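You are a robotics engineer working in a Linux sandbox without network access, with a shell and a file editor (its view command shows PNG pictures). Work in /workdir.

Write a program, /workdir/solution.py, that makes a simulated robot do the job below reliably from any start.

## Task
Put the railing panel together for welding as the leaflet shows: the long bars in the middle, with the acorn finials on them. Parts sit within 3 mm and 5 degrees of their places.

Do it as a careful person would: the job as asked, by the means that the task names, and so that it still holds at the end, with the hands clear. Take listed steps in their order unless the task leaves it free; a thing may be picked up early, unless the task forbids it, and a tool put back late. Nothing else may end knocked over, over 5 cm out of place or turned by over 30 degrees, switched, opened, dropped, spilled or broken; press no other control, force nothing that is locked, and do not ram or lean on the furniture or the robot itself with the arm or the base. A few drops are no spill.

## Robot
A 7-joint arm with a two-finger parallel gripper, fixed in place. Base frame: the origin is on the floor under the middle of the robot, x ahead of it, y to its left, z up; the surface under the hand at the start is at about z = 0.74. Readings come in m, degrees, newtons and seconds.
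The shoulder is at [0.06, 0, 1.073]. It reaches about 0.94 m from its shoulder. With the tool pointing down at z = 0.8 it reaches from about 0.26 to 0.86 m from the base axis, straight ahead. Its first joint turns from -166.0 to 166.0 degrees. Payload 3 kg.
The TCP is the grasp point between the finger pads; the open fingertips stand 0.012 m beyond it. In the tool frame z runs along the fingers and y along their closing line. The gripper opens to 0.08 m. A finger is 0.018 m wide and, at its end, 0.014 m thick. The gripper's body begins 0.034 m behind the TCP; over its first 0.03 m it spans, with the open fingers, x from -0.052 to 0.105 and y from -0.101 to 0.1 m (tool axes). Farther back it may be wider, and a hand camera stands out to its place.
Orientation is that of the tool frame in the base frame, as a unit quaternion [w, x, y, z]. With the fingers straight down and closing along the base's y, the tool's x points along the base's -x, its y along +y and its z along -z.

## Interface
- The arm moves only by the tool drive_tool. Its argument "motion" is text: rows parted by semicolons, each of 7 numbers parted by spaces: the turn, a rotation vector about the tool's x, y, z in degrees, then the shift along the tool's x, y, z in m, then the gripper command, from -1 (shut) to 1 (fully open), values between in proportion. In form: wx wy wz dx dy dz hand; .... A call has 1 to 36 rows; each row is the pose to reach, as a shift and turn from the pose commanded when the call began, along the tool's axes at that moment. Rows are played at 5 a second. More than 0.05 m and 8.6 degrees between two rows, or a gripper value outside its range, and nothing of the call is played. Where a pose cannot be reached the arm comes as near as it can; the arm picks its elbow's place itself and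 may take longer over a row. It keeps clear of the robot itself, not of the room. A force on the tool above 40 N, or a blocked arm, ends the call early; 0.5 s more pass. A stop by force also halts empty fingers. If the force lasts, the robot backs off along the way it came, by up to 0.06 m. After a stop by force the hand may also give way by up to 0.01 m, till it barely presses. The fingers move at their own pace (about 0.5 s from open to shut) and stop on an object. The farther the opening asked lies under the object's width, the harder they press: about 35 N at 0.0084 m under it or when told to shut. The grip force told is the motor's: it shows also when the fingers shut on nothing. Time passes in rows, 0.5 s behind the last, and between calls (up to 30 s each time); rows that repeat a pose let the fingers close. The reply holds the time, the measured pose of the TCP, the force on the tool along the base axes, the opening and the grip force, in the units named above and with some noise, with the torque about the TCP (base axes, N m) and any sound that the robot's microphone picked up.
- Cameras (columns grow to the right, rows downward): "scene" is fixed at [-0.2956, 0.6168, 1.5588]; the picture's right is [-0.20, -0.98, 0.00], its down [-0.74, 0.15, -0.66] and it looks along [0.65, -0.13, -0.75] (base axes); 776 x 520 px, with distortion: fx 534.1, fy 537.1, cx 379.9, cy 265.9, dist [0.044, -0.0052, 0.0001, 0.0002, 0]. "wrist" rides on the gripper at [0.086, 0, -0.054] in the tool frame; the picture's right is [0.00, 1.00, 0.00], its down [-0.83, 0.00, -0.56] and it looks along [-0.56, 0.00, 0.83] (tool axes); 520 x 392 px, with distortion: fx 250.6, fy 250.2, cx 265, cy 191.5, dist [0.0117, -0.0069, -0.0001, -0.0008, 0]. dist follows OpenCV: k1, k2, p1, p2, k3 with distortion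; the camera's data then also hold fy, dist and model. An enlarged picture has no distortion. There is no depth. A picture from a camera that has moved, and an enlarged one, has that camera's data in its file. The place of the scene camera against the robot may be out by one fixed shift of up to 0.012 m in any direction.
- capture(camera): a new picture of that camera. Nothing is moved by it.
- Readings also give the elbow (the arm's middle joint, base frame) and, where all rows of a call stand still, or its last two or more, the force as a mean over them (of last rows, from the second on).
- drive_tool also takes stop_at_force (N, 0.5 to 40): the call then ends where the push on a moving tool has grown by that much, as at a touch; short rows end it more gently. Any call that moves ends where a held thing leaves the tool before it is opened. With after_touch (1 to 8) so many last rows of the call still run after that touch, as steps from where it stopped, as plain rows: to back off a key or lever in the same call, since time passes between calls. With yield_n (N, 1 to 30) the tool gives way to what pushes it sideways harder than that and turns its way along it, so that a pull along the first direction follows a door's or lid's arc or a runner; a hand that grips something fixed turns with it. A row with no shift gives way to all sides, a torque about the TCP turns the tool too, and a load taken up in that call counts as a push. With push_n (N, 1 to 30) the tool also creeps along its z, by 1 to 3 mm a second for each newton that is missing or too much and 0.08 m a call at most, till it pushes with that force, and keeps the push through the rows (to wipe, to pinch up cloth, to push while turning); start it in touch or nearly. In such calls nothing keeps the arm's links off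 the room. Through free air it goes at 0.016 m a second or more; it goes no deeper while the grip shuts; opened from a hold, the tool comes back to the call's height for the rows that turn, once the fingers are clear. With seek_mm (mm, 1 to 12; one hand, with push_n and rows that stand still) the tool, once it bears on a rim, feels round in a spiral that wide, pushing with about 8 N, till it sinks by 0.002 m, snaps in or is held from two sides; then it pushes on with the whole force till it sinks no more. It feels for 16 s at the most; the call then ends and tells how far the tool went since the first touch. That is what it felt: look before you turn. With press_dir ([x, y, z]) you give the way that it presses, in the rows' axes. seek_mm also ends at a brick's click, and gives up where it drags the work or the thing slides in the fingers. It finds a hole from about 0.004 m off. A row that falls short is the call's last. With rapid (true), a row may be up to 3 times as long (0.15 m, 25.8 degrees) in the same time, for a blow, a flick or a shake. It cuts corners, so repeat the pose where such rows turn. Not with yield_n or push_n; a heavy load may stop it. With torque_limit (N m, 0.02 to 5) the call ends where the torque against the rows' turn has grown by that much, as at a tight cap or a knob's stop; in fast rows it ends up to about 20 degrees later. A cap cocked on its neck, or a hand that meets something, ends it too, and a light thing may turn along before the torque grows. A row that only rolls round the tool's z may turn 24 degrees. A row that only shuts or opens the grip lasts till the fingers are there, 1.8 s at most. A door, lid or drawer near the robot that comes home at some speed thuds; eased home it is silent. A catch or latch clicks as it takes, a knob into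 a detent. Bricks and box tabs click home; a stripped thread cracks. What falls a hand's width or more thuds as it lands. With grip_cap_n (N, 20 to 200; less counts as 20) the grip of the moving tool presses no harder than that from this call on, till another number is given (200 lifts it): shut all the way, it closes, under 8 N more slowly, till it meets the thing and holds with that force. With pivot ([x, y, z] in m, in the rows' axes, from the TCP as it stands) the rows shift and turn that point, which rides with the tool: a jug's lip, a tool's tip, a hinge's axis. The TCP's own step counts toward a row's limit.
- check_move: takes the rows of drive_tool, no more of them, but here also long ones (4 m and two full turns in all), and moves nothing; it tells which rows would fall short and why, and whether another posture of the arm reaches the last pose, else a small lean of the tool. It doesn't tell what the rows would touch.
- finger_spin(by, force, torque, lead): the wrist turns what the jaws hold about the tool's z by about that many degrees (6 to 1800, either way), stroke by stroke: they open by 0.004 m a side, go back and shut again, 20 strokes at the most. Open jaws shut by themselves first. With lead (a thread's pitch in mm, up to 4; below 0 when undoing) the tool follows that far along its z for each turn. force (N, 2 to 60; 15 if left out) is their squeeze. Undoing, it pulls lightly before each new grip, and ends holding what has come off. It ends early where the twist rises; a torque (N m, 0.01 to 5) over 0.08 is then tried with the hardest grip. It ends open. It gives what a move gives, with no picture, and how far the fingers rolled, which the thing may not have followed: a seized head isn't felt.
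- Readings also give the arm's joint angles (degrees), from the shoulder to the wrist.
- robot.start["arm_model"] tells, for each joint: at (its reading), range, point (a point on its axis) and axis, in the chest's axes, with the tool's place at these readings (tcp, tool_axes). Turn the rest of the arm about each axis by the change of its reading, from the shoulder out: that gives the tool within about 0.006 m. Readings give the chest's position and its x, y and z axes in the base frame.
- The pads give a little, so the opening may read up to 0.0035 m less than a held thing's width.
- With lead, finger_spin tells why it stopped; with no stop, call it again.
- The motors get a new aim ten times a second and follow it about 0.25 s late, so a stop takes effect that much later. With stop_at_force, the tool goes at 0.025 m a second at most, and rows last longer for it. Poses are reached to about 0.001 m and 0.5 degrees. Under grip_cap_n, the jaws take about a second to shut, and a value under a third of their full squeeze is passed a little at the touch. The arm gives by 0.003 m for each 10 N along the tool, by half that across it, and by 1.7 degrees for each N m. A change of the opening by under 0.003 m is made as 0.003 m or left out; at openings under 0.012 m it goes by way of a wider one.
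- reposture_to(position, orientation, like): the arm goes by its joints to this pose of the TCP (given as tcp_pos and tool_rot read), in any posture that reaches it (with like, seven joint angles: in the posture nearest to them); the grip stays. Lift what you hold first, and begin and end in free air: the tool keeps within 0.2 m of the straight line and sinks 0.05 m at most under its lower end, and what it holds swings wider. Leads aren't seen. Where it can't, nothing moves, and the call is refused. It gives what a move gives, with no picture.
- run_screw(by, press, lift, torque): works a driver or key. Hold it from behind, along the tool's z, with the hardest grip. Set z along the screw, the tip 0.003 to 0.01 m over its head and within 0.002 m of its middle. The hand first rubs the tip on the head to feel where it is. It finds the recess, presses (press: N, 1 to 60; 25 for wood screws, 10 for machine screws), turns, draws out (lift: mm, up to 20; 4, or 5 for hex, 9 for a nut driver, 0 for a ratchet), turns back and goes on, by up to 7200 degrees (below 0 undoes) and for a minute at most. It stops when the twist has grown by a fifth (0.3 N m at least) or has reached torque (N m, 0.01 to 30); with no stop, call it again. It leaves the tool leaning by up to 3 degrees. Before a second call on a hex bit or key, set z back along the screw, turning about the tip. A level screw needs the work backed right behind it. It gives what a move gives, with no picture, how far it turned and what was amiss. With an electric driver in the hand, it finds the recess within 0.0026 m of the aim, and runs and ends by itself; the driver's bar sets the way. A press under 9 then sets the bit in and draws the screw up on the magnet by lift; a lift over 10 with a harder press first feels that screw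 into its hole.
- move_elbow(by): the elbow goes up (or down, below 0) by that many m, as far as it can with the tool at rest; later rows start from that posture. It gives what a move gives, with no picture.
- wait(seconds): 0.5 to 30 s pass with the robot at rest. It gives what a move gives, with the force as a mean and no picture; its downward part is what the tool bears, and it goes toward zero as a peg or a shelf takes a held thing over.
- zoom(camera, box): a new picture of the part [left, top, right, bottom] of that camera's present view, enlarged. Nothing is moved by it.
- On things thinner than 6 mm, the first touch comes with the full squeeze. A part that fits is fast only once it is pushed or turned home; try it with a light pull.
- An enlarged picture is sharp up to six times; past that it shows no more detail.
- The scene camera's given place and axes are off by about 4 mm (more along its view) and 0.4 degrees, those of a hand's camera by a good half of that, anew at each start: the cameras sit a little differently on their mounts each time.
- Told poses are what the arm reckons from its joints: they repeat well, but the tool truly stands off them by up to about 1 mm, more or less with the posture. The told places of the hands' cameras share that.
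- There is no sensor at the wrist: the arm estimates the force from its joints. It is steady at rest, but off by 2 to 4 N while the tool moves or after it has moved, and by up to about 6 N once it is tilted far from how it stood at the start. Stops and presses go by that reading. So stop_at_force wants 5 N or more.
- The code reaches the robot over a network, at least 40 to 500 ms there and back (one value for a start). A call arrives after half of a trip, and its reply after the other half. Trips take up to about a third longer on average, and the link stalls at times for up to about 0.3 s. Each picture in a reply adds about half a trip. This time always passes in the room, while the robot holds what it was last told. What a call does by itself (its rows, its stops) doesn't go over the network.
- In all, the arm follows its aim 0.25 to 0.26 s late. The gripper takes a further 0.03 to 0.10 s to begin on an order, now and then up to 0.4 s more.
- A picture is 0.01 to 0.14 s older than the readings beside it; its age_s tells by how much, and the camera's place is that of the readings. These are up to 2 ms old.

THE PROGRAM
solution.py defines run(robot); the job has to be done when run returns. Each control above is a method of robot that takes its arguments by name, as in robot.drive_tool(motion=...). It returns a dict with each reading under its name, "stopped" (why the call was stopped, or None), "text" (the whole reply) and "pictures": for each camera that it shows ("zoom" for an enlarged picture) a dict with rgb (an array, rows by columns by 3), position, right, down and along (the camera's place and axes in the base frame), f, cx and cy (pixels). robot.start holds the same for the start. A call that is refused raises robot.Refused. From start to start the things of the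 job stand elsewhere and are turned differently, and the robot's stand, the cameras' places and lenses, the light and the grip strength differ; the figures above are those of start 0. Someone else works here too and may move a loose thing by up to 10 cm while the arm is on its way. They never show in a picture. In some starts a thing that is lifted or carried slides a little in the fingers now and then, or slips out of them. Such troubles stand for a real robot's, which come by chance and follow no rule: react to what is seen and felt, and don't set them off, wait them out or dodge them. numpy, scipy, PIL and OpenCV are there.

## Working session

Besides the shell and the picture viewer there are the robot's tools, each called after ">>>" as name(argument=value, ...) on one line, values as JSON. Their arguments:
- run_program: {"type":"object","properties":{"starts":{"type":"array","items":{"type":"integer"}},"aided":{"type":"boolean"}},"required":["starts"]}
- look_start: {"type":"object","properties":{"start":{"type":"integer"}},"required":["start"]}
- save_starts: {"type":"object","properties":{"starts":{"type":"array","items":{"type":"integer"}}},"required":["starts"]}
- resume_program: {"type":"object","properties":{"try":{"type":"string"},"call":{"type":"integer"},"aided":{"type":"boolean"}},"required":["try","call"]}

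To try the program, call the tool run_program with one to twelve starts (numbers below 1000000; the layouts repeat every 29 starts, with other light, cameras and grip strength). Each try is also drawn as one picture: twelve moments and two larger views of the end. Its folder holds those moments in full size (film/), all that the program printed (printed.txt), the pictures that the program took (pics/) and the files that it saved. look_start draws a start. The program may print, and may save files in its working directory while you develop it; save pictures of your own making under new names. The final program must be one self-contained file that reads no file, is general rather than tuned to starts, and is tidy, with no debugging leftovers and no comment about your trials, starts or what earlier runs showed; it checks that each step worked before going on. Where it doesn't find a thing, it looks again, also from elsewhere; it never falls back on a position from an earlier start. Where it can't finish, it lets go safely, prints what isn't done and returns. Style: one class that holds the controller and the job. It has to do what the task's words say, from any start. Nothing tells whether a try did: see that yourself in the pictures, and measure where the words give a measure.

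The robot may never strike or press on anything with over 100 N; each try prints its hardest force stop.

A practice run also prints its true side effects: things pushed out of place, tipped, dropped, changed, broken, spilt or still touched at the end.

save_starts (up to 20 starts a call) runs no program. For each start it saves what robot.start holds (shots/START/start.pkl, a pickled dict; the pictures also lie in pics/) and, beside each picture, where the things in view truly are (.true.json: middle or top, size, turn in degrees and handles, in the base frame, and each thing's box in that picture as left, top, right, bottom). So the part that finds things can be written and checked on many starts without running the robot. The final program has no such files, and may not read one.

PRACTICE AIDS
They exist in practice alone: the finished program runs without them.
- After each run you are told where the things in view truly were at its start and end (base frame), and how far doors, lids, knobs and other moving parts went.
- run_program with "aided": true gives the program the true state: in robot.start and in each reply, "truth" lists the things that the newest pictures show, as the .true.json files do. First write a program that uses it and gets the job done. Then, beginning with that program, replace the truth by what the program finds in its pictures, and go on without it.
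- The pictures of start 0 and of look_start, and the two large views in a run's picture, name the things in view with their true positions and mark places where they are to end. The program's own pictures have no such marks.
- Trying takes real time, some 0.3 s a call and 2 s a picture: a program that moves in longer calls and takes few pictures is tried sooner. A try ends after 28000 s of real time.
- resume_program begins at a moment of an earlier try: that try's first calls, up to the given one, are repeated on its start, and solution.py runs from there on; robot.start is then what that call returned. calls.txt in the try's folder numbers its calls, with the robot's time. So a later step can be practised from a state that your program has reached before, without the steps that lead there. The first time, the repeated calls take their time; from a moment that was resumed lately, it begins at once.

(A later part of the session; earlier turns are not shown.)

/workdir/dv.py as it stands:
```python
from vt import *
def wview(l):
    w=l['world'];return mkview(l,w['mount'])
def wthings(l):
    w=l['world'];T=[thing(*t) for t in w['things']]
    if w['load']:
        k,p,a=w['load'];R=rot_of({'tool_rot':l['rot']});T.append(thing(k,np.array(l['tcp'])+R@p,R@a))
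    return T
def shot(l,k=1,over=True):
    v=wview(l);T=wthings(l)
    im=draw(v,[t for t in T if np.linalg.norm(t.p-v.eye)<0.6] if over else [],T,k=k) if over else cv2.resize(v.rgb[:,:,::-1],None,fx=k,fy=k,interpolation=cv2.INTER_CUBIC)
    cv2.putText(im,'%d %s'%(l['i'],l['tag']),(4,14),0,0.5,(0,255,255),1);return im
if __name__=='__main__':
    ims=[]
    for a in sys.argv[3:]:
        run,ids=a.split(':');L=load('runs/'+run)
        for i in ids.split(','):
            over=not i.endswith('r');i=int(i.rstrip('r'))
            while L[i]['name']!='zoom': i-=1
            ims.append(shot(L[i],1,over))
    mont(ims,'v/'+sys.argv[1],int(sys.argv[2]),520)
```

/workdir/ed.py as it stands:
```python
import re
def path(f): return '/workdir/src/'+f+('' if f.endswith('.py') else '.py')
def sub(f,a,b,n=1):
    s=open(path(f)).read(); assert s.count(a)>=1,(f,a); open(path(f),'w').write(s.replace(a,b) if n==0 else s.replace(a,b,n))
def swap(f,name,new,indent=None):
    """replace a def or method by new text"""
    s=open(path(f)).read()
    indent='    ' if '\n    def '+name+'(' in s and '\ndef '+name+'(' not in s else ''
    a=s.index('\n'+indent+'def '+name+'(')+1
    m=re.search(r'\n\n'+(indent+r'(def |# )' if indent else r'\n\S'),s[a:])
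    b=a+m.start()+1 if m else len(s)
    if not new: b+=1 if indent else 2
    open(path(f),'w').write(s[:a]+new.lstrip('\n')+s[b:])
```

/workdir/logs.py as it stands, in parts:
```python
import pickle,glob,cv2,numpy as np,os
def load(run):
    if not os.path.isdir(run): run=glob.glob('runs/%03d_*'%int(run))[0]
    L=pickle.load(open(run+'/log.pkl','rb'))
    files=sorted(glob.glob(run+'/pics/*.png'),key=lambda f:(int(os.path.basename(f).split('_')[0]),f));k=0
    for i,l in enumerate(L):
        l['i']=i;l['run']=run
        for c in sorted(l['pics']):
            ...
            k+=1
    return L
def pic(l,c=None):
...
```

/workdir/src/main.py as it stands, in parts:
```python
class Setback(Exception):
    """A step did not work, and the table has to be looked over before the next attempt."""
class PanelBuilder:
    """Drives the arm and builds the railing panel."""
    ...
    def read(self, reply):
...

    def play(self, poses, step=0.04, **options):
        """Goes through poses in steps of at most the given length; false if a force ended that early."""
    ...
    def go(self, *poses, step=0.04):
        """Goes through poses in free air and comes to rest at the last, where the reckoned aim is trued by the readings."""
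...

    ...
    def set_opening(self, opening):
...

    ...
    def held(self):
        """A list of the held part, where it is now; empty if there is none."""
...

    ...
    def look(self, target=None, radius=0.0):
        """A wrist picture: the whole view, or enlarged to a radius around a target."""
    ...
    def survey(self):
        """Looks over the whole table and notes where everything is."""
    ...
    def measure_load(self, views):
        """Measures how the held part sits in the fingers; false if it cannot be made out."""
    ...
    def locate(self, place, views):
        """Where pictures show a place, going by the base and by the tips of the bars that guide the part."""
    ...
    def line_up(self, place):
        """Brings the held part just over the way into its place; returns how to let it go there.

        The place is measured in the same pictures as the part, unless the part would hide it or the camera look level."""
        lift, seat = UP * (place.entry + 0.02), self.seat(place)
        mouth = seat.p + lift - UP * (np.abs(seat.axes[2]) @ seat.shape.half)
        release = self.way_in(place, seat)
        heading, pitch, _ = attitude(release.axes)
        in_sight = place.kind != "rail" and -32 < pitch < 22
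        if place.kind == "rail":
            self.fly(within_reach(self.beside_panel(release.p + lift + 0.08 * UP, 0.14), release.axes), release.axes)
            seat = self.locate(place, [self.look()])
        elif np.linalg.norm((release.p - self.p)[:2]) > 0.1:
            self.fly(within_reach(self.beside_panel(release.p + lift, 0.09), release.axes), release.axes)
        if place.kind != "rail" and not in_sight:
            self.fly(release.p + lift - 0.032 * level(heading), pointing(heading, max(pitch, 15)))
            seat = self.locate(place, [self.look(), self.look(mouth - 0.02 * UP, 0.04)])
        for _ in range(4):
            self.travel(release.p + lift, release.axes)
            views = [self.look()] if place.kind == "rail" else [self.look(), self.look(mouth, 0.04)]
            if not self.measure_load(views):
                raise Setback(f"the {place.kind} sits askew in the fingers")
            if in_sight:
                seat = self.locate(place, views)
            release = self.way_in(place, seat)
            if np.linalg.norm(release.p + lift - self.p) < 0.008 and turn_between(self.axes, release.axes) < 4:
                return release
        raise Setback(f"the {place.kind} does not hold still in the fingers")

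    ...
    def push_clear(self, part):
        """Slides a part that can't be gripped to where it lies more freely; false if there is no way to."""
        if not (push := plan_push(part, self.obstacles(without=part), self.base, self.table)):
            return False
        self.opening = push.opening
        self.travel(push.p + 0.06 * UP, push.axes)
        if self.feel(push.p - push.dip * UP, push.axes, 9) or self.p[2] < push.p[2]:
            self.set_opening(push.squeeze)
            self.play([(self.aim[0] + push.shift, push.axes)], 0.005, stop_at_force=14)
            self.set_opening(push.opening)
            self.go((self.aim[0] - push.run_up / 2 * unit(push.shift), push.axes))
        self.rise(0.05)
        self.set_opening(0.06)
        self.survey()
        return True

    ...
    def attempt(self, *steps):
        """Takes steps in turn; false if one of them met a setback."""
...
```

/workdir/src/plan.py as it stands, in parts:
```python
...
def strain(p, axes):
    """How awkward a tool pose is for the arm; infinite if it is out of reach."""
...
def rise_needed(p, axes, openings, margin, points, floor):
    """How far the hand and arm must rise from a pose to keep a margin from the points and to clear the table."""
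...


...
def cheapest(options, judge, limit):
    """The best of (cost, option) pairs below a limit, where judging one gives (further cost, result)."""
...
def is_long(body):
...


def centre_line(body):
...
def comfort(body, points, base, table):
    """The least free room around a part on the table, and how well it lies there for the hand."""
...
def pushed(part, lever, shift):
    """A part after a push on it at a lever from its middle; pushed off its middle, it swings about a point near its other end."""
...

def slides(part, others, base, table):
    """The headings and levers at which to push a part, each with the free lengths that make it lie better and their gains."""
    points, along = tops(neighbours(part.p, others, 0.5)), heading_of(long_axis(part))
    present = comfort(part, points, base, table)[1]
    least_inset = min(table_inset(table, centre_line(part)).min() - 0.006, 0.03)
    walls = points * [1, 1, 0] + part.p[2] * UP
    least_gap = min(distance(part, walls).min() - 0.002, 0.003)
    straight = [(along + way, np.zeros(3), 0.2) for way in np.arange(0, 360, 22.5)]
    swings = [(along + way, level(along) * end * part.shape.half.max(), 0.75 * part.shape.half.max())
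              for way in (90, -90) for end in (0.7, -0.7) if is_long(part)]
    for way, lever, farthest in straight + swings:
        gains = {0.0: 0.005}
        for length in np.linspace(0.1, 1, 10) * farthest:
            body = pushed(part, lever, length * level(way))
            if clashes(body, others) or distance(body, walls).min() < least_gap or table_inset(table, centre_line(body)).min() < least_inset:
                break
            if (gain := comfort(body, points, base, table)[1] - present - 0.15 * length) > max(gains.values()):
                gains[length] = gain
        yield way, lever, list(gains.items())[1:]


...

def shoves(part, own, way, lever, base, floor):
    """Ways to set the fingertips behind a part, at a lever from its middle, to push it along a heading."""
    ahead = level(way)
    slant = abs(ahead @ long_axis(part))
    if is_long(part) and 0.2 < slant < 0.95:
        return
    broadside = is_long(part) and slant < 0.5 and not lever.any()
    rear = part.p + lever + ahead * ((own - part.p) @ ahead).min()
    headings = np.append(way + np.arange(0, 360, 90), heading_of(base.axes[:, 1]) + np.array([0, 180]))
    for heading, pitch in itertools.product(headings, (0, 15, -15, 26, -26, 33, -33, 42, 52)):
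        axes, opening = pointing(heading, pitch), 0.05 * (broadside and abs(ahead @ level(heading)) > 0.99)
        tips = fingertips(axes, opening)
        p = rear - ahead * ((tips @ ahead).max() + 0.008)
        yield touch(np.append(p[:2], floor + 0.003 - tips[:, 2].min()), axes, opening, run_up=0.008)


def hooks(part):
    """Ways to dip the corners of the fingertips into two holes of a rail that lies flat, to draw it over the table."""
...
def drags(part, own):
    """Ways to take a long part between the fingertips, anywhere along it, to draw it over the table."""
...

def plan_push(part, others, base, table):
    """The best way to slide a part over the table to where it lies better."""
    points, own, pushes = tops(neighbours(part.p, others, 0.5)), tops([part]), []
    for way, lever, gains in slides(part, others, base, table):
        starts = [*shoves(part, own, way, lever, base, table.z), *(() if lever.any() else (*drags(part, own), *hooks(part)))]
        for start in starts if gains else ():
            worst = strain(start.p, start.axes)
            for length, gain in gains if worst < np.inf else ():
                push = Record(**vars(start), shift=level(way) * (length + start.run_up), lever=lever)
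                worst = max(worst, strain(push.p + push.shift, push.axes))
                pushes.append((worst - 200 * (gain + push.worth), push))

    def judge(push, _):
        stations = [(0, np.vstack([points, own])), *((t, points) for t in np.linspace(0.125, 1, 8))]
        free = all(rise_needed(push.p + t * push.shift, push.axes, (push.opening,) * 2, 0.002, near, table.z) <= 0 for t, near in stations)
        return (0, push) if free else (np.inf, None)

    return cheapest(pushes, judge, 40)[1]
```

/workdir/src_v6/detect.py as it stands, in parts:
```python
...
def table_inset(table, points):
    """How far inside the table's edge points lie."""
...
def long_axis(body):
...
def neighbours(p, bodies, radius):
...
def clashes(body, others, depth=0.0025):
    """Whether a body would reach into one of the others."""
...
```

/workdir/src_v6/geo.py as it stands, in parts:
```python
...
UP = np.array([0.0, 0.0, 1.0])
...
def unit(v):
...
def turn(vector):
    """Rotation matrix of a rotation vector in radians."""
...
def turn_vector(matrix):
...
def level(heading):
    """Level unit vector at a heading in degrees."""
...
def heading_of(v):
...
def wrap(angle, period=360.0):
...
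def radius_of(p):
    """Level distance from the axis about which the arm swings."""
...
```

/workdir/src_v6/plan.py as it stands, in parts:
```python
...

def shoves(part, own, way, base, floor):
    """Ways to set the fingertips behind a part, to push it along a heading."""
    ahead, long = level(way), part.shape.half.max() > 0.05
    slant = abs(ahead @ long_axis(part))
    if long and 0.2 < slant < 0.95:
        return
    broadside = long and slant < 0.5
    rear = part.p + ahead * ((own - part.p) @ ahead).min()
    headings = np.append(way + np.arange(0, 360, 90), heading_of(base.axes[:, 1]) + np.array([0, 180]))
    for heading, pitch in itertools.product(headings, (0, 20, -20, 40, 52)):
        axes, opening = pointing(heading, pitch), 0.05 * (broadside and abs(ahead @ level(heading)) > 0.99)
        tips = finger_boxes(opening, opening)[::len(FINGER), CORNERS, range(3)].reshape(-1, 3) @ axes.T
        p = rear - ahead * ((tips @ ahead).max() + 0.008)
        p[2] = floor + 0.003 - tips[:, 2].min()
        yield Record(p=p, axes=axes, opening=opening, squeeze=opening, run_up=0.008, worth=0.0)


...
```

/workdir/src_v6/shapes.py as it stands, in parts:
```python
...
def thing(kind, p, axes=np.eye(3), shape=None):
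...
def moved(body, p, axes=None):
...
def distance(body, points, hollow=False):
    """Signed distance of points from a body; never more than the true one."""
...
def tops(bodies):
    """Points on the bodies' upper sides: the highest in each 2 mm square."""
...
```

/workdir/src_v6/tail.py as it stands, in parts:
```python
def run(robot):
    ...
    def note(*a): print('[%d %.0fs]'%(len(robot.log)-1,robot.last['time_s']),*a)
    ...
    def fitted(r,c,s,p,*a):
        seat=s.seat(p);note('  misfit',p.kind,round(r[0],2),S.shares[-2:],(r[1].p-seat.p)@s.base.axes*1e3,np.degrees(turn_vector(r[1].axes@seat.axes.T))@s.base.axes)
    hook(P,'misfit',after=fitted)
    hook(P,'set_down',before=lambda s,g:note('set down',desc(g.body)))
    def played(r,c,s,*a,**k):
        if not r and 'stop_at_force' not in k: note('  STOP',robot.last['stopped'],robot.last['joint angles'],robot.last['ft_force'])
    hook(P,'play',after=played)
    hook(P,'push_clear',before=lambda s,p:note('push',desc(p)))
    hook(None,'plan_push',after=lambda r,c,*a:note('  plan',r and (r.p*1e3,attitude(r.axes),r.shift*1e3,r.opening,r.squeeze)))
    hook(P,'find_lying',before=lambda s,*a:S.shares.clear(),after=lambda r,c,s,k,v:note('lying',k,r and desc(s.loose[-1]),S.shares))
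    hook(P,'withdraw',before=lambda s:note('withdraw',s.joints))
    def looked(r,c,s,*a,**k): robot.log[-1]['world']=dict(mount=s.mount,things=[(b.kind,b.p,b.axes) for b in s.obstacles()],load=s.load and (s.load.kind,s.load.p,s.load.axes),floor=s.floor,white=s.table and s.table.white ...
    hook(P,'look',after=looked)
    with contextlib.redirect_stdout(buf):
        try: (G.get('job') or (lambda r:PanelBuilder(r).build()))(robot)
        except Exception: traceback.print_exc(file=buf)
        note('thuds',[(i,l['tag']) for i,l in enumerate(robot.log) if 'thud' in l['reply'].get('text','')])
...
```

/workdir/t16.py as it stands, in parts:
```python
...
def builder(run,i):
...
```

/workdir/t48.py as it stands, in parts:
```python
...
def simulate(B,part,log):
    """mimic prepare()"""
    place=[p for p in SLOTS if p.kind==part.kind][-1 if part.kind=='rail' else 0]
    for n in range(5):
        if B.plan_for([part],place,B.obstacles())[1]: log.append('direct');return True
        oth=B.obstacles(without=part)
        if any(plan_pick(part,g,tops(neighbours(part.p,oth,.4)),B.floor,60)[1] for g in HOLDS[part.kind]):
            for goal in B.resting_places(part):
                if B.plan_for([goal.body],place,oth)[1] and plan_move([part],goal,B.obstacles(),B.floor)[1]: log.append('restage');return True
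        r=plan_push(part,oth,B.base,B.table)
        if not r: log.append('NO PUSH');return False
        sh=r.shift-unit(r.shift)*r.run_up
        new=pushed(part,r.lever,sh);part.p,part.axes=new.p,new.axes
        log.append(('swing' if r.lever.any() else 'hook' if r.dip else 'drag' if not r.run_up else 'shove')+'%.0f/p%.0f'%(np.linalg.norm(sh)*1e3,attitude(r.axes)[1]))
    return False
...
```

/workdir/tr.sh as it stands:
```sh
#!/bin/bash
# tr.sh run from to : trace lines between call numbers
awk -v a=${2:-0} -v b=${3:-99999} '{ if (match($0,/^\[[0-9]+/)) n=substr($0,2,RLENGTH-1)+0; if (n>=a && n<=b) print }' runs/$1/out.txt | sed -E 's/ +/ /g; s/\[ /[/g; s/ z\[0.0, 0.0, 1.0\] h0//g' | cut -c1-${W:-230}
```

```bash
cd /workdir && python - <<'E'
from ed import *
P='plan';M='main'
swap(P,'pushed','''def slid(part, p, axes, shift, yaw):
    """A pose that goes along with a part which is shifted and turned about its middle."""
    spin = turn(UP * np.radians(yaw))
    return part.p + shift + spin @ (p - part.p), spin @ axes
''')
swap(P,'slides','''def slides(part, others, base, table):
    """Shifts and turns of a part on the table, each with the free shares of it that make the part lie better, and their gains."""
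    points, along = tops(neighbours(part.p, others, 0.5)), heading_of(long_axis(part))
    present, walls = comfort(part, points, base, table)[1], points * [1, 1, 0] + part.p[2] * UP
    least_inset = min(table_inset(table, centre_line(part)).min() - 0.006, 0.03)
    least_gap = min(distance(part, walls).min() - 0.002, 0.003)
    ways = [level(along + way) for way in np.arange(0, 360, 22.5)]
    turning = itertools.product([np.zeros(3), *(0.1 * way for way in ways[::2])], (50, -50) if is_long(part) else ())
    for shift, yaw in [*((0.2 * way, 0) for way in ways), *turning]:
        gains = {0.0: 0.005}
        for t in np.linspace(0.1, 1, 10):
            body = moved(part, *slid(part, part.p, part.axes, t * shift, t * yaw))
            if clashes(body, others) or distance(body, walls).min() < least_gap or table_inset(table, centre_line(body)).min() < least_inset:
                break
            gain = comfort(body, points, base, table)[1] - present - t * (0.15 * np.linalg.norm(shift) + abs(yaw) / 2000)
            if gain > max(gains.values()):
                gains[t] = gain
        if len(gains) > 1:
            yield shift, yaw, list(gains.items())[1:]
''')
sub(P,'''def shoves(part, own, way, lever, base, floor):
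    """Ways to set the fingertips behind a part, at a lever from its middle, to push it along a heading."""''','''def shoves(part, own, way, base, floor):
    """Ways to set the fingertips behind a part, to push it along a heading."""''')
sub(P," and slant < 0.5 and not lever.any()"," and slant < 0.5")
sub(P,"rear = part.p + lever + ahead","rear = part.p + ahead")
swap(P,'plan_push','''def plan_push(part, others, base, table):
    """The best way to slide a part over the table to where it lies better."""
    points, own, pushes = tops(neighbours(part.p, others, 0.5)), tops([part]), []
    grasps = [*drags(part, own), *hooks(part)]
    for shift, yaw, gains in slides(part, others, base, table):
        for start in [*grasps, *(() if yaw else shoves(part, own, heading_of(shift), base, table.z))]:
            worst = strain(start.p, start.axes)
            for t, gain in gains if worst < np.inf else ():
                push = Record(**vars(start), shift=t * shift + start.run_up * unit(shift), yaw=t * yaw)
                worst = max(worst, strain(*slid(part, push.p, push.axes, push.shift, push.yaw)))
                pushes.append((worst - 200 * (gain + push.worth), push))

    def judge(push, _):
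        push.path = [slid(part, push.p, push.axes, t * push.shift, t * push.yaw) for t in np.linspace(0.125, 1, 8)]
        stations = [((push.p, push.axes), np.vstack([points, own])), *((pose, points) for pose in push.path)]
        free = all(rise_needed(*pose, (push.opening,) * 2, 0.002, near, table.z) <= 0 for pose, near in stations)
        return (0, push) if free else (np.inf, None)

    return cheapest(pushes, judge, 40)[1]
''')
sub(M,'''            self.play([(self.aim[0] + push.shift, push.axes)], 0.005, stop_at_force=14)
            self.set_opening(push.opening)
            self.go((self.aim[0] - push.run_up / 2 * unit(push.shift), push.axes))
''','''            self.play([(np.append(p[:2], self.aim[0][2]), axes) for p, axes in push.path], 0.005, stop_at_force=14)
            self.set_opening(push.opening)
            self.go((self.aim[0] - push.run_up / 2 * unit(push.shift), self.aim[1]))
''')
E
python - <<'E'
s=open('/workdir/t48.py').read()
s=s.replace("new=pushed(part,r.lever,sh);part.p,part.axes=new.p,new.axes","part.p,part.axes=slid(part,part.p,part.axes,sh,r.yaw)")
s=s.replace("'swing' if r.lever.any() else ","").replace("'%.0f/p%.0f'%(np.linalg.norm(sh)*1e3,","'%.0f/y%.0f/p%.0f'%(np.linalg.norm(sh)*1e3,r.yaw,")
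open('/workdir/t48.py','w').write(s)
s=open('/workdir/tail.py').read()
s=s.replace("r.shift*1e3,r.opening,r.squeeze)","r.shift*1e3,r.yaw,r.opening,r.squeeze,r.dip)")
open('/workdir/tail.py','w').write(s)
E
ls -la tail.py src/tail.py; cat mk.sh; python t48.py
(timeout 500 python t50.py rail .80 .875 6 1 019_start26 019_start25 019_start27 019_start28 > v/mc1.txt 2>&1 &
timeout 500 python t50.py rail .80 .875 6 2 016_start88 016_start94 016_start99 019_start95 > v/mc2.txt 2>&1; wait); cat v/mc1.txt v/mc2.txt | cut -c5- | grep -v "\['direct'\]"
```

```text
-rw-r--r-- 1 agent agent 4932 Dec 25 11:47 src/tail.py
#!/bin/bash
cd /workdir/src; cat geo.py shapes.py body.py vision.py detect.py plan.py main.py rec.py $@ tail.py > ../solution.py; cd ..; python -c "exec(open('solution.py').read())"
True ['hook100/y50/p-20', 'direct'] rail [846.8 234.6 747.3] z[0.0, 0.0, 1.0] h152 1.8815245628356934
start26 OK   r831 rel99 near 48 rack ['hook60/y30/p-20', 'direct'] 4s
start26 OK   r851 rel98 near 68 rack ['hook80/y40/p-20', 'direct'] 3s
start26 OK   r821 rel78 near 39 acorn finial ['hook100/y50/p-20', 'direct'] 3s
start26 OK   r844 rel96 near 35 tray ['hook100/y-50/p-26', 'direct'] 4s
start26 OK   r850 rel109 near 42 unknown ['hook120/y0/p-20', 'direct'] 2s
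start25 OK   r849 rel52 near 45 leaflet ['hook80/y0/p-20', 'direct'] 1s
start25 OK   r866 rel101 near 26 tray ['hook60/y30/p-26', 'direct'] 1s
start25 OK   r871 rel82 near 49 tray ['hook100/y-50/p-31', 'direct'] 2s
start27 OK   r820 rel91 near 78 ball finial ['hook100/y50/p-20', 'direct'] 4s
start27 OK   r812 rel98 near 80 ball finial ['restage'] 4s
start27 OK   r854 rel62 near 28 tray ['drag200/y0/p-25', 'direct'] 2s
start28 OK   r820 rel91 near 58 leaflet ['hook100/y0/p-20', 'direct'] 3s
start28 OK   r867 rel94 near 100 leaflet ['hook80/y40/p-31', 'direct'] 2s
start28 OK   r867 rel106 near 45 ring ['hook100/y50/p-26', 'direct'] 2s
start88 OK   r850 rel101 near 19 tray ['hook60/y30/p-20', 'direct'] 2s
start88 OK   r867 rel135 near 35 tray ['hook140/y0/p-20', 'direct'] 3s
start88 OK   r867 rel120 near 70 tray ['hook100/y50/p-26', 'direct'] 3s
start88 OK   r850 rel99 near 31 tray ['hook100/y50/p-20', 'direct'] 2s
start88 OK   r860 rel110 near 45 tray ['hook100/y50/p-20', 'direct'] 3s
start94 OK   r849 rel65 near 35 ring ['hook60/y-30/p20', 'direct'] 1s
start94 OK   r854 rel63 near 24 ring ['hook100/y-50/p20', 'direct'] 1s
start94 OK   r869 rel80 near 175 rack ['hook100/y50/p-31', 'direct'] 1s
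start94 OK   r850 rel65 near 83 leaflet ['hook120/y0/p-20', 'direct'] 1s
start94 OK   r867 rel107 near 20 ring ['hook100/y50/p-26', 'direct'] 1s
start94 OK   r866 rel75 near 56 leaflet ['hook100/y-50/p-31', 'direct'] 2s
start99 OK   r874 rel49 near 151 tray ['drag180/y0/p-25', 'direct'] 2s
start99 OK   r856 rel76 near 81 acorn finial ['hook120/y0/p-20', 'direct'] 3s
start99 OK   r875 rel80 near 81 acorn finial ['hook100/y-50/p31', 'direct'] 3s
start99 OK   r853 rel58 near 73 tray ['drag180/y0/p-25', 'direct'] 2s
start99 OK   r850 rel66 near 82 acorn finial ['hook100/y0/p-20', 'direct'] 2s
start95 OK   r824 rel107 near 19 ball finial ['restage'] 2s
start95 OK   r865 rel104 near 20 ball finial ['hook100/y50/p-31', 'direct'] 2s
start95 FAIL r849 rel61 near 18 ring ['drag20/y-10/p-25', 'drag0/y-10/p0', 'drag10/y-5/p0', 'drag0/y-10/p0', 'drag20/y-10/p0'] 4s
start95 OK   r843 rel104 near 21 ball finial ['hook100/y50/p-20', 'direct'] 2s
start95 OK   r854 rel94 near 34 ball finial ['hook100/y50/p-26', 'direct'] 1sTraceback (most recent call last):
  File "<stdin>", line 5, in <module>
FileNotFoundError: [Errno 2] No such file or directory: '/workdir/tail.py'
ls: cannot access 'tail.py': No such file or directory
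```

```bash
cd /workdir && python - <<'E'
from ed import *
sub('tail',"r.shift*1e3,r.opening,r.squeeze)","r.shift*1e3,r.yaw,r.opening,r.squeeze,r.dip)")
sub('main','''            seat = self.locate(place, [self.look()])
        elif''','''            views = [self.look()]
            if not self.measure_load(views) or abs(self.held()[0].axes[2, 0]) > 0.25:
                raise Setback("the rail hangs askew in the fingers")
            seat = self.locate(place, views)
        elif''')
E
cat > t51.py <<'E'
from t16 import *
for call in (569,571,579,584):
    B=builder('019_start89',call);l=B.L[call];w=B.L[569]['world']
    B.load=thing(*w['load']);B.width=l['width']
    v=wview(l);t=time.time();r=B.measure_load([v])
    print(call,r,np.degrees(turn_vector(B.load.axes@w['load'][2].T)).round(1),((B.load.p-w['load'][1])*1e3).round(1),round(time.time()-t,1))
E
python t51.py
cat > src/exp5.py <<'E'


def job(robot):
    """dev: hooks rails"""
    G=globals();B=PanelBuilder(robot);B.survey()
    G['drags']=lambda *a:[];G['shoves']=lambda *a:[];plan0=G['plan_push'];last=[]
    G['plan_push']=lambda *a:(last.append(plan0(*a)),last[-1])[1]
    for n in range(2):
        try:
            part=max((p for p in B.loose if p.kind=='rail'),key=lambda p:radius_of(p.p))
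            if not B.push_clear(part): break
            p,axes=slid(part,part.p,part.axes,last[-1].shift,last[-1].yaw)
            now=min((q for q in B.loose if q.kind=='rail'),key=lambda q:np.linalg.norm(q.p-p))
            print('The hook',last[-1].shift*1e3,last[-1].yaw,'error',(now.p-p)*1e3,round(wrap(heading_of(now.axes[:,0])-heading_of(axes[:,0]),180),1))
        except Setback as e:
            note('setback',e);B.attempt(B.clear_hand,B.survey)
E
./mk.sh exp5.py
```

```text
569 True [  0.  -55.6  -0. ] [-33.6  -0.1  16.3] 7.1
571 False [0. 0. 0.] [0. 0. 0.] 15.0
579 False [0. 0. 0.] [0. 0. 0.] 8.6
584 True [  0.2 -56.3  -0.1] [-32.5  -0.3  18.3] 12.3
```

>>> run_program(starts=[26,29])

```text
start 26: the program ran to its end; ended at 343 s after 137 calls; force stops 0; side effects: none; picture: runs/020_start26/film.png
truly, at the start (base frame, m): railing base middle [0.498, 0.425, 0.758], turned -129.0 degrees; short round bar middle [0.163, 0.594, 0.82], turned -45.0 degrees; spacer sleeve middle [0.429, 0.637, 0.752], turned 146.0 degrees; ball finial middle [0.355, 0.582, 0.763], turned 171.0 degrees; long round bar middle [0.269, 0.7, 0.834], turned -45.0 degrees; spacer sleeve middle [0.381, 0.265, 0.752], turned 166.0 degrees; acorn finial middle [0.292, 0.451, 0.764], turned -86.0 degrees; long round bar middle [0.198, 0.629, 0.834], turned -45.0 degrees; spacer sleeve middle [0.148, 0.451, 0.752], turned -138.0 degrees; acorn finial middle [0.365, 0.675, 0.764], turned -159.0 degrees; short round bar middle [0.233, 0.665, 0.82], turned -45.0 degrees; spacer sleeve middle [0.215, 0.49, 0.752], turned 167.0 degrees; ball finial middle [0.377, 0.488, 0.763], turned 118.0 degrees; drilled rail middle [0.868, 0.137, 0.747], turned 102.0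 degrees; drilled rail middle [0.669, 0.261, 0.747], turned 24.0 degrees; tube ring middle [0.624, 0.046, 0.764], turned 25.0 degrees
truly, at the end (base frame, m): railing base middle [0.498, 0.425, 0.758], turned -129.0 degrees; short round bar middle [0.163, 0.594, 0.82], turned -45.0 degrees; spacer sleeve middle [0.429, 0.637, 0.752], turned 146.0 degrees; ball finial middle [0.355, 0.582, 0.763], turned 171.0 degrees; long round bar middle [0.269, 0.7, 0.834], turned -45.0 degrees; spacer sleeve middle [0.381, 0.265, 0.752], turned 166.0 degrees; acorn finial middle [0.292, 0.451, 0.764], turned -86.0 degrees; long round bar middle [0.198, 0.629, 0.834], turned -45.0 degrees; spacer sleeve middle [0.148, 0.451, 0.752], turned -138.0 degrees; acorn finial middle [0.365, 0.675, 0.764], turned -159.0 degrees; short round bar middle [0.233, 0.665, 0.82], turned -45.0 degrees; spacer sleeve middle [0.215, 0.49, 0.752], turned 167.0 degrees; ball finial middle [0.377, 0.488, 0.763], turned 118.0 degrees; drilled rail middle [0.796, 0.018, 0.747], turned 62.0 degrees; drilled rail middle [0.669, 0.261, 0.747], turned 24.0 degrees; tube ring middle [0.624, 0.046, 0.764], turned 25.0 degrees
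The hook [0. 0. 0.] -50.0 error [-8.1  4.4  0. ] 9.7
The hook [ -66.3 -123.3    0. ] 0.0 error [2.2 0.1 0. ] 0.2

start 29: the program ran to its end; ended at 300 s after 142 calls; force stops 0; side effects: none; picture: runs/020_start29/film.png
truly, at the start (base frame, m): railing base middle [0.476, 0.41, 0.758], turned 144.0 degrees; short round bar middle [0.198, 0.629, 0.82], turned -45.0 degrees; spacer sleeve middle [0.432, 0.716, 0.752], turned -168.0 degrees; ball finial middle [0.484, 0.634, 0.763], turned 21.0 degrees; long round bar middle [0.304, 0.735, 0.834], turned -45.0 degrees; spacer sleeve middle [0.277, 0.551, 0.752], turned 169.0 degrees; acorn finial middle [0.275, 0.793, 0.764], turned 149.0 degrees; long round bar middle [0.233, 0.665, 0.834], turned -45.0 degrees; spacer sleeve middle [0.072, 0.576, 0.752], turned 3.0 degrees; acorn finial middle [0.517, 0.681, 0.764], turned -102.0 degrees; short round bar middle [0.269, 0.7, 0.82], turned -45.0 degrees; spacer sleeve middle [0.216, 0.534, 0.752], turned -44.0 degrees; ball finial middle [0.342, 0.63, 0.763], turned -150.0 degrees; drilled rail middle [0.748, 0.391, 0.747], turned 143.0 degrees; drilled rail middle [0.7, 0.191, 0.747], turned 45.0 degrees; tube ring middle [0.647, 0.235, 0.764], turned -82.0 degrees
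truly, at the end (base frame, m): railing base middle [0.476, 0.41, 0.758], turned 144.0 degrees; short round bar middle [0.198, 0.629, 0.82], turned -45.0 degrees; spacer sleeve middle [0.432, 0.716, 0.752], turned -168.0 degrees; ball finial middle [0.484, 0.634, 0.763], turned 21.0 degrees; long round bar middle [0.304, 0.735, 0.834], turned -45.0 degrees; spacer sleeve middle [0.277, 0.551, 0.752], turned 169.0 degrees; acorn finial middle [0.275, 0.793, 0.764], turned 149.0 degrees; long round bar middle [0.233, 0.665, 0.834], turned -45.0 degrees; spacer sleeve middle [0.072, 0.576, 0.752], turned 3.0 degrees; acorn finial middle [0.517, 0.681, 0.764], turned -102.0 degrees; short round bar middle [0.269, 0.7, 0.82], turned -45.0 degrees; spacer sleeve middle [0.216, 0.534, 0.752], turned -44.0 degrees; ball finial middle [0.342, 0.63, 0.763], turned -150.0 degrees; drilled rail middle [0.576, 0.518, 0.747], turned 147.0 degrees; drilled rail middle [0.7, 0.191, 0.747], turned 45.0 degrees; tube ring middle [0.489, 0.188, 0.764], turned -68.0 degrees
The hook [-159.   121.3    0. ] 0.0 error [ 0.8 -0.6  0. ] 0.7
The hook [-19.8  -2.9   0. ] 10.0 error [6.1 9.5 0. ] -6.3
```

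```bash
cd /workdir && W=260 ./tr.sh 020_start29 0 800 | grep -v study; W=200 ./tr.sh 020_start26 50 800 | grep -E "push|plan|feel|STOP"; python - <<'E'
from logs import *
for run in ('020_start26','020_start29'):
  L=load('runs/'+run)
  for i,l in enumerate(L):
    r=l['reply']
    if l['tag']=='push_clear': print(i,l['name'],np.round(np.array(l['tcp'])*1e3,1),r.get('ft_force'),r.get('width'),(r.get('stopped') or '')[:40],r.get('time_s'), len(l['args'].get('motion','').split(';')))
E
```

```text
[25 47s] mount [0.6 -0.2 3.5 2.5 1.5 -1. ] base [476.7 409.8 740. ] z[0.0, 0.0, 1.0] h144
[34 72s] lying rail rail [700.7 191.2 747.5] z[0.0, 0.0, 1.0] h45 [0.83, 0.82, 0.82, 0.31, 0.3]
[38 78s] lying rail rail [749. 390.6 747.5] z[0.0, 0.0, 1.0] h143 [0.8, 0.81, 0.81, 0.31, 0.43]
[86 162s] survey cpu 25 missing {} ['leaflet', 'tray', 'rack'] base [477. 410.3 740. ] z[0.0, 0.0, 1.0] h144
 short 198 629; long 234 665; short 269 700; long 305 736; rail 701 191; rail 749 391; ring 648 235; ring 490 188; sleev 277 552; sleev 217 535; sleev 73 577; acorn 276 793; ball 342 630; sleev 432 716; ball 484 635; acorn 518 681; ring 631 26
[86 162s] push rail [749. 390.6 747.5] z[0.0, 0.0, 1.0] h143
[86 162s] plan (array([804.1, 354.1, 772.9]), array([232.7, -20. , -0. ]), array([-159. , 121.3, 0. ]), np.float64(0.0), np.float64(0.052000000000000005), np.float64(0.052000000000000005), 0.007)
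[89 174s] feel True [0.2 -0.6 0.8] [-4.5, 0.7, 4.0]
[113 233s] lying rail rail [590.8 511.4 747.5] z[0.0, 0.0, 1.0] h143 [0.84, 0.91, 0.91, 0.3, 0.46]
[117 240s] survey cpu 37 missing {} ['leaflet', 'tray', 'rack'] base [476.7 410. 739.7] z[0.0, 0.0, 1.0] h144
 short 198 629; long 234 665; short 269 700; long 305 736; rail 701 191; ring 648 235; ring 490 188; sleev 277 552; sleev 217 535; sleev 73 577; acorn 276 793; ball 342 630; sleev 432 716; ball 484 635; ring 631 26; rail 591 511; acorn 518 681
The hook [-159. 121.3 0. ] 0.0 error [0.8 -0.6 0. ] 0.7
[117 240s] push rail [590.8 511.4 747.5] z[0.0, 0.0, 1.0] h143
[117 240s] plan (array([646.4, 475.5, 772.9]), array([233.4, -20. , -0. ]), array([-19.8, -2.9, 0. ]), np.float64(10.0), np.float64(0.052000000000000005), np.float64(0.052000000000000005), 0.007)
[120 251s] feel True [0.3 0. 1.1] [-0.8, 0.1, 5.3]
[142 300s] lying rail rail [577.2 518. 747.5] z[0.0, 0.0, 1.0] h147 [0.79, 0.8, 0.8, 0.29, 0.48]
[142 300s] survey cpu 49 missing {} ['leaflet', 'tray', 'rack'] base [476.9 410.1 740.1] z[0.0, 0.0, 1.0] h144
 short 198 629; long 234 665; short 269 700; long 305 736; rail 701 191; ring 648 235; ring 490 188; sleev 277 552; sleev 217 535; sleev 73 577; acorn 276 793; ball 342 630; sleev 432 716; ball 484 635; ring 631 26; acorn 518 681; rail 577 518
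The hook [-19.8 -2.9 0. ] 10.0 error [6.1 9.5 0. ] -6.3
[142 300s] thuds []
[142 300s] end real 349 cpu 49
[85 188s] push rail [867.7 136.9 747.4] z[0.0, 0.0, 1.0] h102
[85 188s] plan (array([885.8, 73.3, 772.7]), array([192.1, -20. , -0. ]), array([0., 0., 0.]), np.float64(-50.0), np.float64(0.052000000000000005), np.float64(0.052000000000000005), 0.007)
[89 207s] feel True [0.3 0.2 0.7] [0.3, 0.5, 0.6]
[111 266s] push rail [859.6 141.3 747.4] z[0.0, 0.0, 1.0] h62
[111 266s] plan (array([863.4, 139.3, 772.7]), array([151.7, -20. , -0. ]), array([-66.3, -123.3, 0. ]), np.float64(0.0), np.float64(0.052000000000000005), np.float64(0.052000000000000005), 0.007)
[114 279s] feel True [-0.4 -0.3 0.4] [1.4, -1.4, 0.7]
86 drive_tool [780.  314.5 862.4] [0.1, 0.2, 0.3] 0.0518  199.0 36
87 drive_tool [886.   73.3 836.5] [0.1, -0.5, 0.3] 0.0518  202.0 10
88 drive_tool [885.8  73.4 832.7] [0.2, -0.2, 0.7] 0.0518  203.2 2
89 drive_tool [886.1  73.5 766.4] [0.3, 0.5, 0.6] 0.0518  207.2 15
90 drive_tool [886.1  73.5 766.4] [0.5, 0.4, 0.6] 0.0518  208.1 1
91 drive_tool [831.   82.2 767.9] [3.7, 0.0, 2.0] 0.0518  212.2 16
92 drive_tool [831.   82.2 767.9] [3.1, 0.2, 2.5] 0.0518  213.2 1
93 drive_tool [831.   82.2 767.9] [3.0, 0.1, 2.4] 0.0518  214.5 2
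94 drive_tool [830.7  81.8 815.8] [2.2, -0.9, -0.7] 0.0518  216.5 6
95 drive_tool [830.8  81.8 815.8] [2.1, -0.9, -0.6] 0.0601  217.7 1
112 drive_tool [863.1 139.4 838.4] [1.5, -0.6, 0.1] 0.0518  274.4 26
113 drive_tool [863.3 139.2 832.4] [2.8, 0.0, 0.4] 0.0518  275.6 2
114 drive_tool [863.  139.  766.1] [1.4, -1.4, 0.7] 0.0522  279.4 15
115 drive_tool [862.9 139.5 766. ] [1.5, -0.9, 0.5] 0.0518  280.4 1
116 drive_tool [796.9  15.9 765.7] [1.8, 0.1, -0.6] 0.0518  287.6 32
117 drive_tool [796.8  16.  765.7] [1.3, -0.1, -0.7] 0.0518  288.6 1
118 drive_tool [796.9  16.  765.7] [1.3, -0.1, -0.8] 0.0518  289.9 2
119 drive_tool [796.6  15.9 815.7] [0.9, -0.7, -0.8] 0.0518  291.9 6
120 drive_tool [796.6  15.9 815.7] [1.0, -0.7, -0.7] 0.0601  293.1 1
87 drive_tool [804.4 353.7 846.3] [-2.6, -1.7, 0.5] 0.0521  169.1 12
88 drive_tool [804.9 353.9 832.6] [-2.9, -0.2, 1.3] 0.0521  170.1 2
89 drive_tool [804.3 353.5 766.7] [-4.5, 0.7, 4.0] 0.0521  173.8 15
90 drive_tool [804.3 353.5 766.7] [-4.1, 0.8, 4.7] 0.0521  174.6 1
91 drive_tool [678.  450.1 766.6] [-0.5, 0.3, 4.7] 0.0517  182.4 36
92 drive_tool [646.  474.5 766.4] [0.1, -3.1, 6.7] 0.0517  185.1 10
93 drive_tool [645.9 474.5 766.3] [0.2, -2.7, 6.7] 0.0517  185.9 1
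94 drive_tool [645.9 474.5 766.3] [0.1, -2.8, 6.8] 0.0517  186.9 2
95 drive_tool [644.8 475.3 815.2] [-0.8, 2.9, 3.5] 0.0521  188.7 6
96 drive_tool [644.7 475.3 815. ] [-0.6, 2.8, 3.6] 0.06  189.7 1
118 drive_tool [646.4 475.4 839. ] [-1.4, 0.2, 2.7] 0.0521  246.3 21
119 drive_tool [646.1 475.7 832.4] [-1.3, 0.1, 2.4] 0.0521  247.3 2
120 drive_tool [646.7 475.5 767. ] [-0.8, 0.1, 5.3] 0.0521  251.0 15
121 drive_tool [646.7 475.5 767. ] [-1.1, 0.0, 5.4] 0.0521  251.8 1
122 drive_tool [632.2 482.9 767.2] [0.6, 0.9, 4.4] 0.0521  254.0 8
123 drive_tool [632.2 482.9 767.2] [0.2, 0.8, 4.5] 0.0521  254.9 1
124 drive_tool [632.2 482.9 767.2] [0.3, 0.9, 4.4] 0.0521  255.9 2
125 drive_tool [632.  482.9 815.8] [-1.9, 0.6, 1.1] 0.0521  257.7 6
126 drive_tool [631.9 483.  815.7] [-1.7, 0.6, 1.0] 0.06  258.8 1
```

```bash
cd /workdir && W=250 ./tr.sh 019_start89 130 400 | grep -E "Setback|lying|survey|pick|study|short" | cut -c1-230; cat t41.py
```

```text
[131 242s] ===== short bar -0.099
[131 242s] pick short bar [198.3 487.6 819.8] att [0. 0. -0.] grip [0. 0. 62.] rel [197.7 0. -0. ] 0.012 0
[152 274s] misfit short bar 0.4 [0.72, 0.72] [-0. -0.3 1.2] [-0.2 -0.1 -0. ]
[152 274s] ===== short bar 0.099
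[152 274s] pick short bar [268.8 558.5 819.8] att [0. 0. -0.] grip [0. 0. 62.] rel [197.7 0. -0. ] 0.012 0
Setback: the short bar slipped out of the fingers.
[182 336s] lying short bar short bar [592.3 386.2 772.4] z[-0.85, 0.41, -0.33] h-32 [0.32, 0.45, 0.57, 0.76, 0.76, 0.58, 0.59, 0.54, 0.53, 0.57, 0.57, 0.58, 0.57]
[182 336s] survey cpu 67 missing {} ['leaflet', 'tray', 'rack'] base [590.4 244.1 739.8] z[0.0, 0.0, 1.0] h63
 rail 666 35; rail 659 118; ring 815 203; ring 922 122; ring 812 -140; sleev 457 30; sleev 381 255; sleev 302 476; acorn 369 566; sleev 411 637; acorn 558 631; ball 502 533; ball 445 421; short(toppled) 592 386
[182 336s] ===== short bar 0.099
[182 336s] pick short bar [592.3 386.2 772.4] z[-0.85, 0.41, -0.33] h-32 att [171.5 25.9 1.8] grip [9.2 0. 71.2] rel [-41.3 45. 0. ] 0.006 0.0
[190 364s] set down short bar [370.1 353.2 747.8] z[-0.75, 0.66, 0.0] h139
Setback: the short bar slipped out of the fingers.
[215 422s] lying short bar False [0.6, 0.46, 0.28, 0.54, 0.54, 0.53, 0.56, 0.6, 0.62, 0.54, 0.55, 0.36, 0.45]
[219 450s] study [444.8 420.7 763.2] ['ball finial [425. 412.6 763.2]'] [0.77]
[223 457s] misfit short bar inf [0.16, 0.15] [-0.1 0.7 0.1] [-0.1 0.2 0. ]
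[223 457s] survey cpu 100 missing {'short bar': 1} ['leaflet', 'tray', 'rack'] base [590.7 244.4 740.2] z[0.0, 0.0, 1.0] h63
[223 457s] ===== short bar 0.099
Setback: no short bar is to be seen.
[243 500s] lying short bar False [0.64]
[247 506s] study [246. 906. 754.8] [] [0.32, 0.37]
[251 518s] misfit short bar inf [0.14, 0.15] [0.5 -2. -0.2] [0.1 -0.3 -0. ]
[251 518s] survey cpu 112 missing {'short bar': 1} ['leaflet', 'tray', 'rack', [234.0, 900.0], [210.0, 876.0]] base [590.2 244.2 739.8] z[0.0, 0.0, 1.0] h63
[251 518s] ===== short bar 0.099
Setback: no short bar is to be seen.
[271 558s] lying short bar False [0.48]
[275 568s] misfit short bar inf [0.15, 0.15] [0. 0.8 0.2] [-0.3 0.2 -0. ]
[275 568s] survey cpu 122 missing {'short bar': 1} ['leaflet', 'tray', 'rack'] base [590.5 244.5 740. ] z[0.0, 0.0, 1.0] h63
[275 568s] ===== short bar 0.099
Setback: no short bar is to be seen.
[297 615s] lying short bar False [0.74, 0.63, 0.64, 0.62, 0.59, 0.56, 0.54, 0.54, 0.52, 0.62, 0.58, 0.64, 0.58]
[301 634s] study [369. 420. 754.8] ['short bar [367.9 421.9 815.8]'] [0.82]
[301 634s] survey cpu 142 missing {} ['leaflet', 'tray', 'rack'] base [590.4 244.4 739.8] z[0.0, 0.0, 1.0] h63
 rail 666 35; rail 659 118; ring 815 203; ring 922 122; ring 812 -140; sleev 457 30; sleev 381 255; sleev 302 476; acorn 369 566; sleev 411 637; acorn 558 631; ball 502 533; ball 425 413; short 368 422
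[301 634s] ===== short bar 0.099
[301 634s] pick short bar [367.9 421.9 815.8] att [0. 0. -0.] grip [0. 0. 62.] rel [197.7 0. -0. ] 0.012 0
[322 664s] misfit short bar 0.53 [0.68, 0.68] [0. 0.1 1.6] [-0.1 0.1 -0. ]
[322 664s] pick sleeve [381.3 255.2 752.3] att [225. 45. -0.] grip [-4.9 0. 8.9] rel [152.6 45. -0. ] 0.003 0.022
[348 715s] pick sleeve [457.1 30.2 752.3] att [135. 45. -0.] grip [-4.9 0. 8.9] rel [152.7 45. -0. ] 0.003 0.05
[374 763s] pick sleeve [411.1 637.5 752.3] att [150. 45. -0.] grip [-4.9 0. 8.9] rel [152.6 45. -0. ] 0.003 0.05
[400 811s] pick sleeve [302. 476.4 752.3] att [135. 45. -0.] grip [-2.1 0. 6.1] rel [-87.5 45. -0. ] 0.003 0.022
from t24 import *
def lying_at(run,i,kind='rail'):
    """replay find_lying of the survey that starts at call i"""
    B,V=sweep_at(run,i);L=B.L
    while L[i]['tag']!='sweep': i+=1
    j=i
    while L[j]['tag']!='find_lying' and j<i+45: j+=1
    if L[j]['tag']!='find_lying':
        body,match,_=spot_block(steady_rests(kind,B.floor)[0],V,B.table,B.obstacles());print('no close look',desc(body),match);return B,None
    close=[wview(l) for l in L[j:j+5] if l['name']=='zoom' and l['tag']=='find_lying'][:2]
    B=builder(run,j);B.table=find_table(V,B.floor);find_leaflet(V,B.table)
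    B.examine=lambda *a:list(close);t=time.time()
    r=B.find_lying(kind,V);print(run,i,r and desc(B.loose[-1]),round(time.time()-t))
    return B,close
if __name__=='__main__':
    for i in (302,520,1440,1540):
        B,c=lying_at('012_start69',i)
    part=B.loose[-1];t=time.time()
    for goal in B.resting_places(part,[rolled(standing('rail',B.floor),55)],0.015):
        print(desc(goal.body),mdesc(*plan_move([part],goal,B.obstacles(),B.floor)),round(time.time()-t))
```

```bash
cd /workdir && W=200 ./tr.sh 019_start89 182 223; cat t24.py | head -20; python - <<'E'
from t24 import *
L=load('runs/019_start89')
print([(i,l['tag']) for i,l in enumerate(L[:302]) if l['name']=='zoom' and i>182])
E
```

```text
[182 336s] lying short bar short bar [592.3 386.2 772.4] z[-0.85, 0.41, -0.33] h-32 [0.32, 0.45, 0.57, 0.76, 0.76, 0.58, 0.59, 0.54, 0.53, 0.57, 0.57, 0.58, 0.57]
[182 336s] survey cpu 67 missing {} ['leaflet', 'tray', 'rack'] base [590.4 244.1 739.8] z[0.0, 0.0, 1.0] h63
 rail 666 35; rail 659 118; ring 815 203; ring 922 122; ring 812 -140; sleev 457 30; sleev 381 255; sleev 302 476; acorn 369 566; sleev 411 637; acorn 558 631; ball 502 533; ball 445 421; short(topple
[182 336s] ===== short bar 0.099
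[182 336s] pick short bar [592.3 386.2 772.4] z[-0.85, 0.41, -0.33] h-32 att [171.5 25.9 1.8] grip [9.2 0. 71.2] rel [-41.3 45. 0. ] 0.006 0.0
[188 362s] feel True [-0.1 -0.3 0.5] [0.8, 1.7, 1.5]
[190 364s] gripped 0.0148 [0.83, 0.83, 0.78, 0.78]
[190 364s] set down short bar [370.1 353.2 747.8] z[-0.75, 0.66, 0.0] h139
Setback: the short bar slipped out of the fingers.
[215 422s] lying short bar False [0.6, 0.46, 0.28, 0.54, 0.54, 0.53, 0.56, 0.6, 0.62, 0.54, 0.55, 0.36, 0.45]
[219 450s] study [444.8 420.7 763.2] ['ball finial [425. 412.6 763.2]'] [0.77]
[223 457s] misfit short bar inf [0.16, 0.15] [-0.1 0.7 0.1] [-0.1 0.2 0. ]
[223 457s] survey cpu 100 missing {'short bar': 1} ['leaflet', 'tray', 'rack'] base [590.7 244.4 740.2] z[0.0, 0.0, 1.0] h63
 rail 666 35; rail 659 118; ring 815 203; ring 922 122; ring 812 -140; sleev 457 30; sleev 381 255; sleev 302 476; acorn 369 566; sleev 411 637; acorn 558 631; ball 502 533; ball 425 413
[223 457s] ===== short bar 0.099
Setback: no short bar is to be seen.
from t16 import *
def sweep_at(run,i):
    L=load('runs/'+run)
    while L[i]['tag']!='sweep': i+=1
    j=i
    while L[j]['tag'] in('sweep','unwind'): j+=1
    V=[wview(l) for l in L[i:j] if l['name']=='zoom'];B=builder(run,j)
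    B.table=find_table(V,B.floor);find_leaflet(V,B.table)
    return B,V
if __name__=='__main__':
    ims=[]
    for run,i in (('010_start30',584),('010_start32',543),('010_start30',395)):
        B,V=sweep_at(run,i)
        field=np.maximum(plan(V,B.table,B.obstacles(),[covered(v,B.table) for v in V],B.table.z+SEED_HEIGHT),0)*2
        k=np.hypot(*np.mgrid[-10:11,-10:11])*CELL;k=np.exp(-((k-0.0228)/0.002)**2);k/=k.sum()
        ring=cv2.filter2D(field,-1,k.astype(np.float32));blob=cv2.GaussianBlur(field,(0,0),0.007/CELL)
        for nm,f in (('ring',ring),('blob',blob)):
            pk=np.flatnonzero((f>0.12)&(f==cv2.dilate(f,np.ones((9,9)))));print(run,nm,[((cell_place(p,0)[:2]*1e3).round().tolist(),round(float(f.ravel()[p]),2)) for p in pk[np.argsort(-f.ravel()[pk])] if radius_of(cell_place(p,0))<.93][:9])
        im=np.dstack([(B.table.inset>0)*.3,field,field])*255
        ims.append(cv2.resize(im[300:720,400:720][::-1].astype(np.uint8),None,fx=1.6,fy=1.6,interpolation=cv2.INTER_NEAREST))
[(185, 'pick'), (187, 'pick'), (195, 'sweep'), (197, 'sweep'), (199, 'sweep'), (201, 'sweep'), (203, 'sweep'), (205, 'sweep'), (207, 'sweep'), (209, 'find_bars'), (211, 'find_bars'), (213, 'find_lying'), (215, 'find_lying'), (217, 'study'), (219, 'study'), (221, 'misfit'), (223, 'misfit'), (227, 'sweep'), (229, 'sweep'), (231, 'sweep'), (233, 'sweep'), (235, 'sweep'), (237, 'sweep'), (239, 'sweep'), (241, 'find_bars'), (243, 'find_bars'), (245, 'study'), (247, 'study'), (249, 'misfit'), (251, 'misfit'), (255, 'sweep'), (257, 'sweep'), (259, 'sweep'), (261, 'sweep'), (263, 'sweep'), (265, 'sweep'), (267, 'sweep'), (269, 'find_bars'), (271, 'find_bars'), (273, 'misfit'), (275, 'misfit'), (279, 'sweep'), (281, 'sweep'), (283, 'sweep'), (285, 'sweep'), (287, 'sweep'), (289, 'sweep'), (291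, 'find_bars'), (293, 'find_bars'), (295, 'find_lying'), (297, 'find_lying'), (299, 'study'), (301, 'study')]
```

```bash
cd /workdir && python dv.py a.png 4 019_start89:195,197,199,201,203,205,213,215,227,233,235,299
```

```text
(no output)
```

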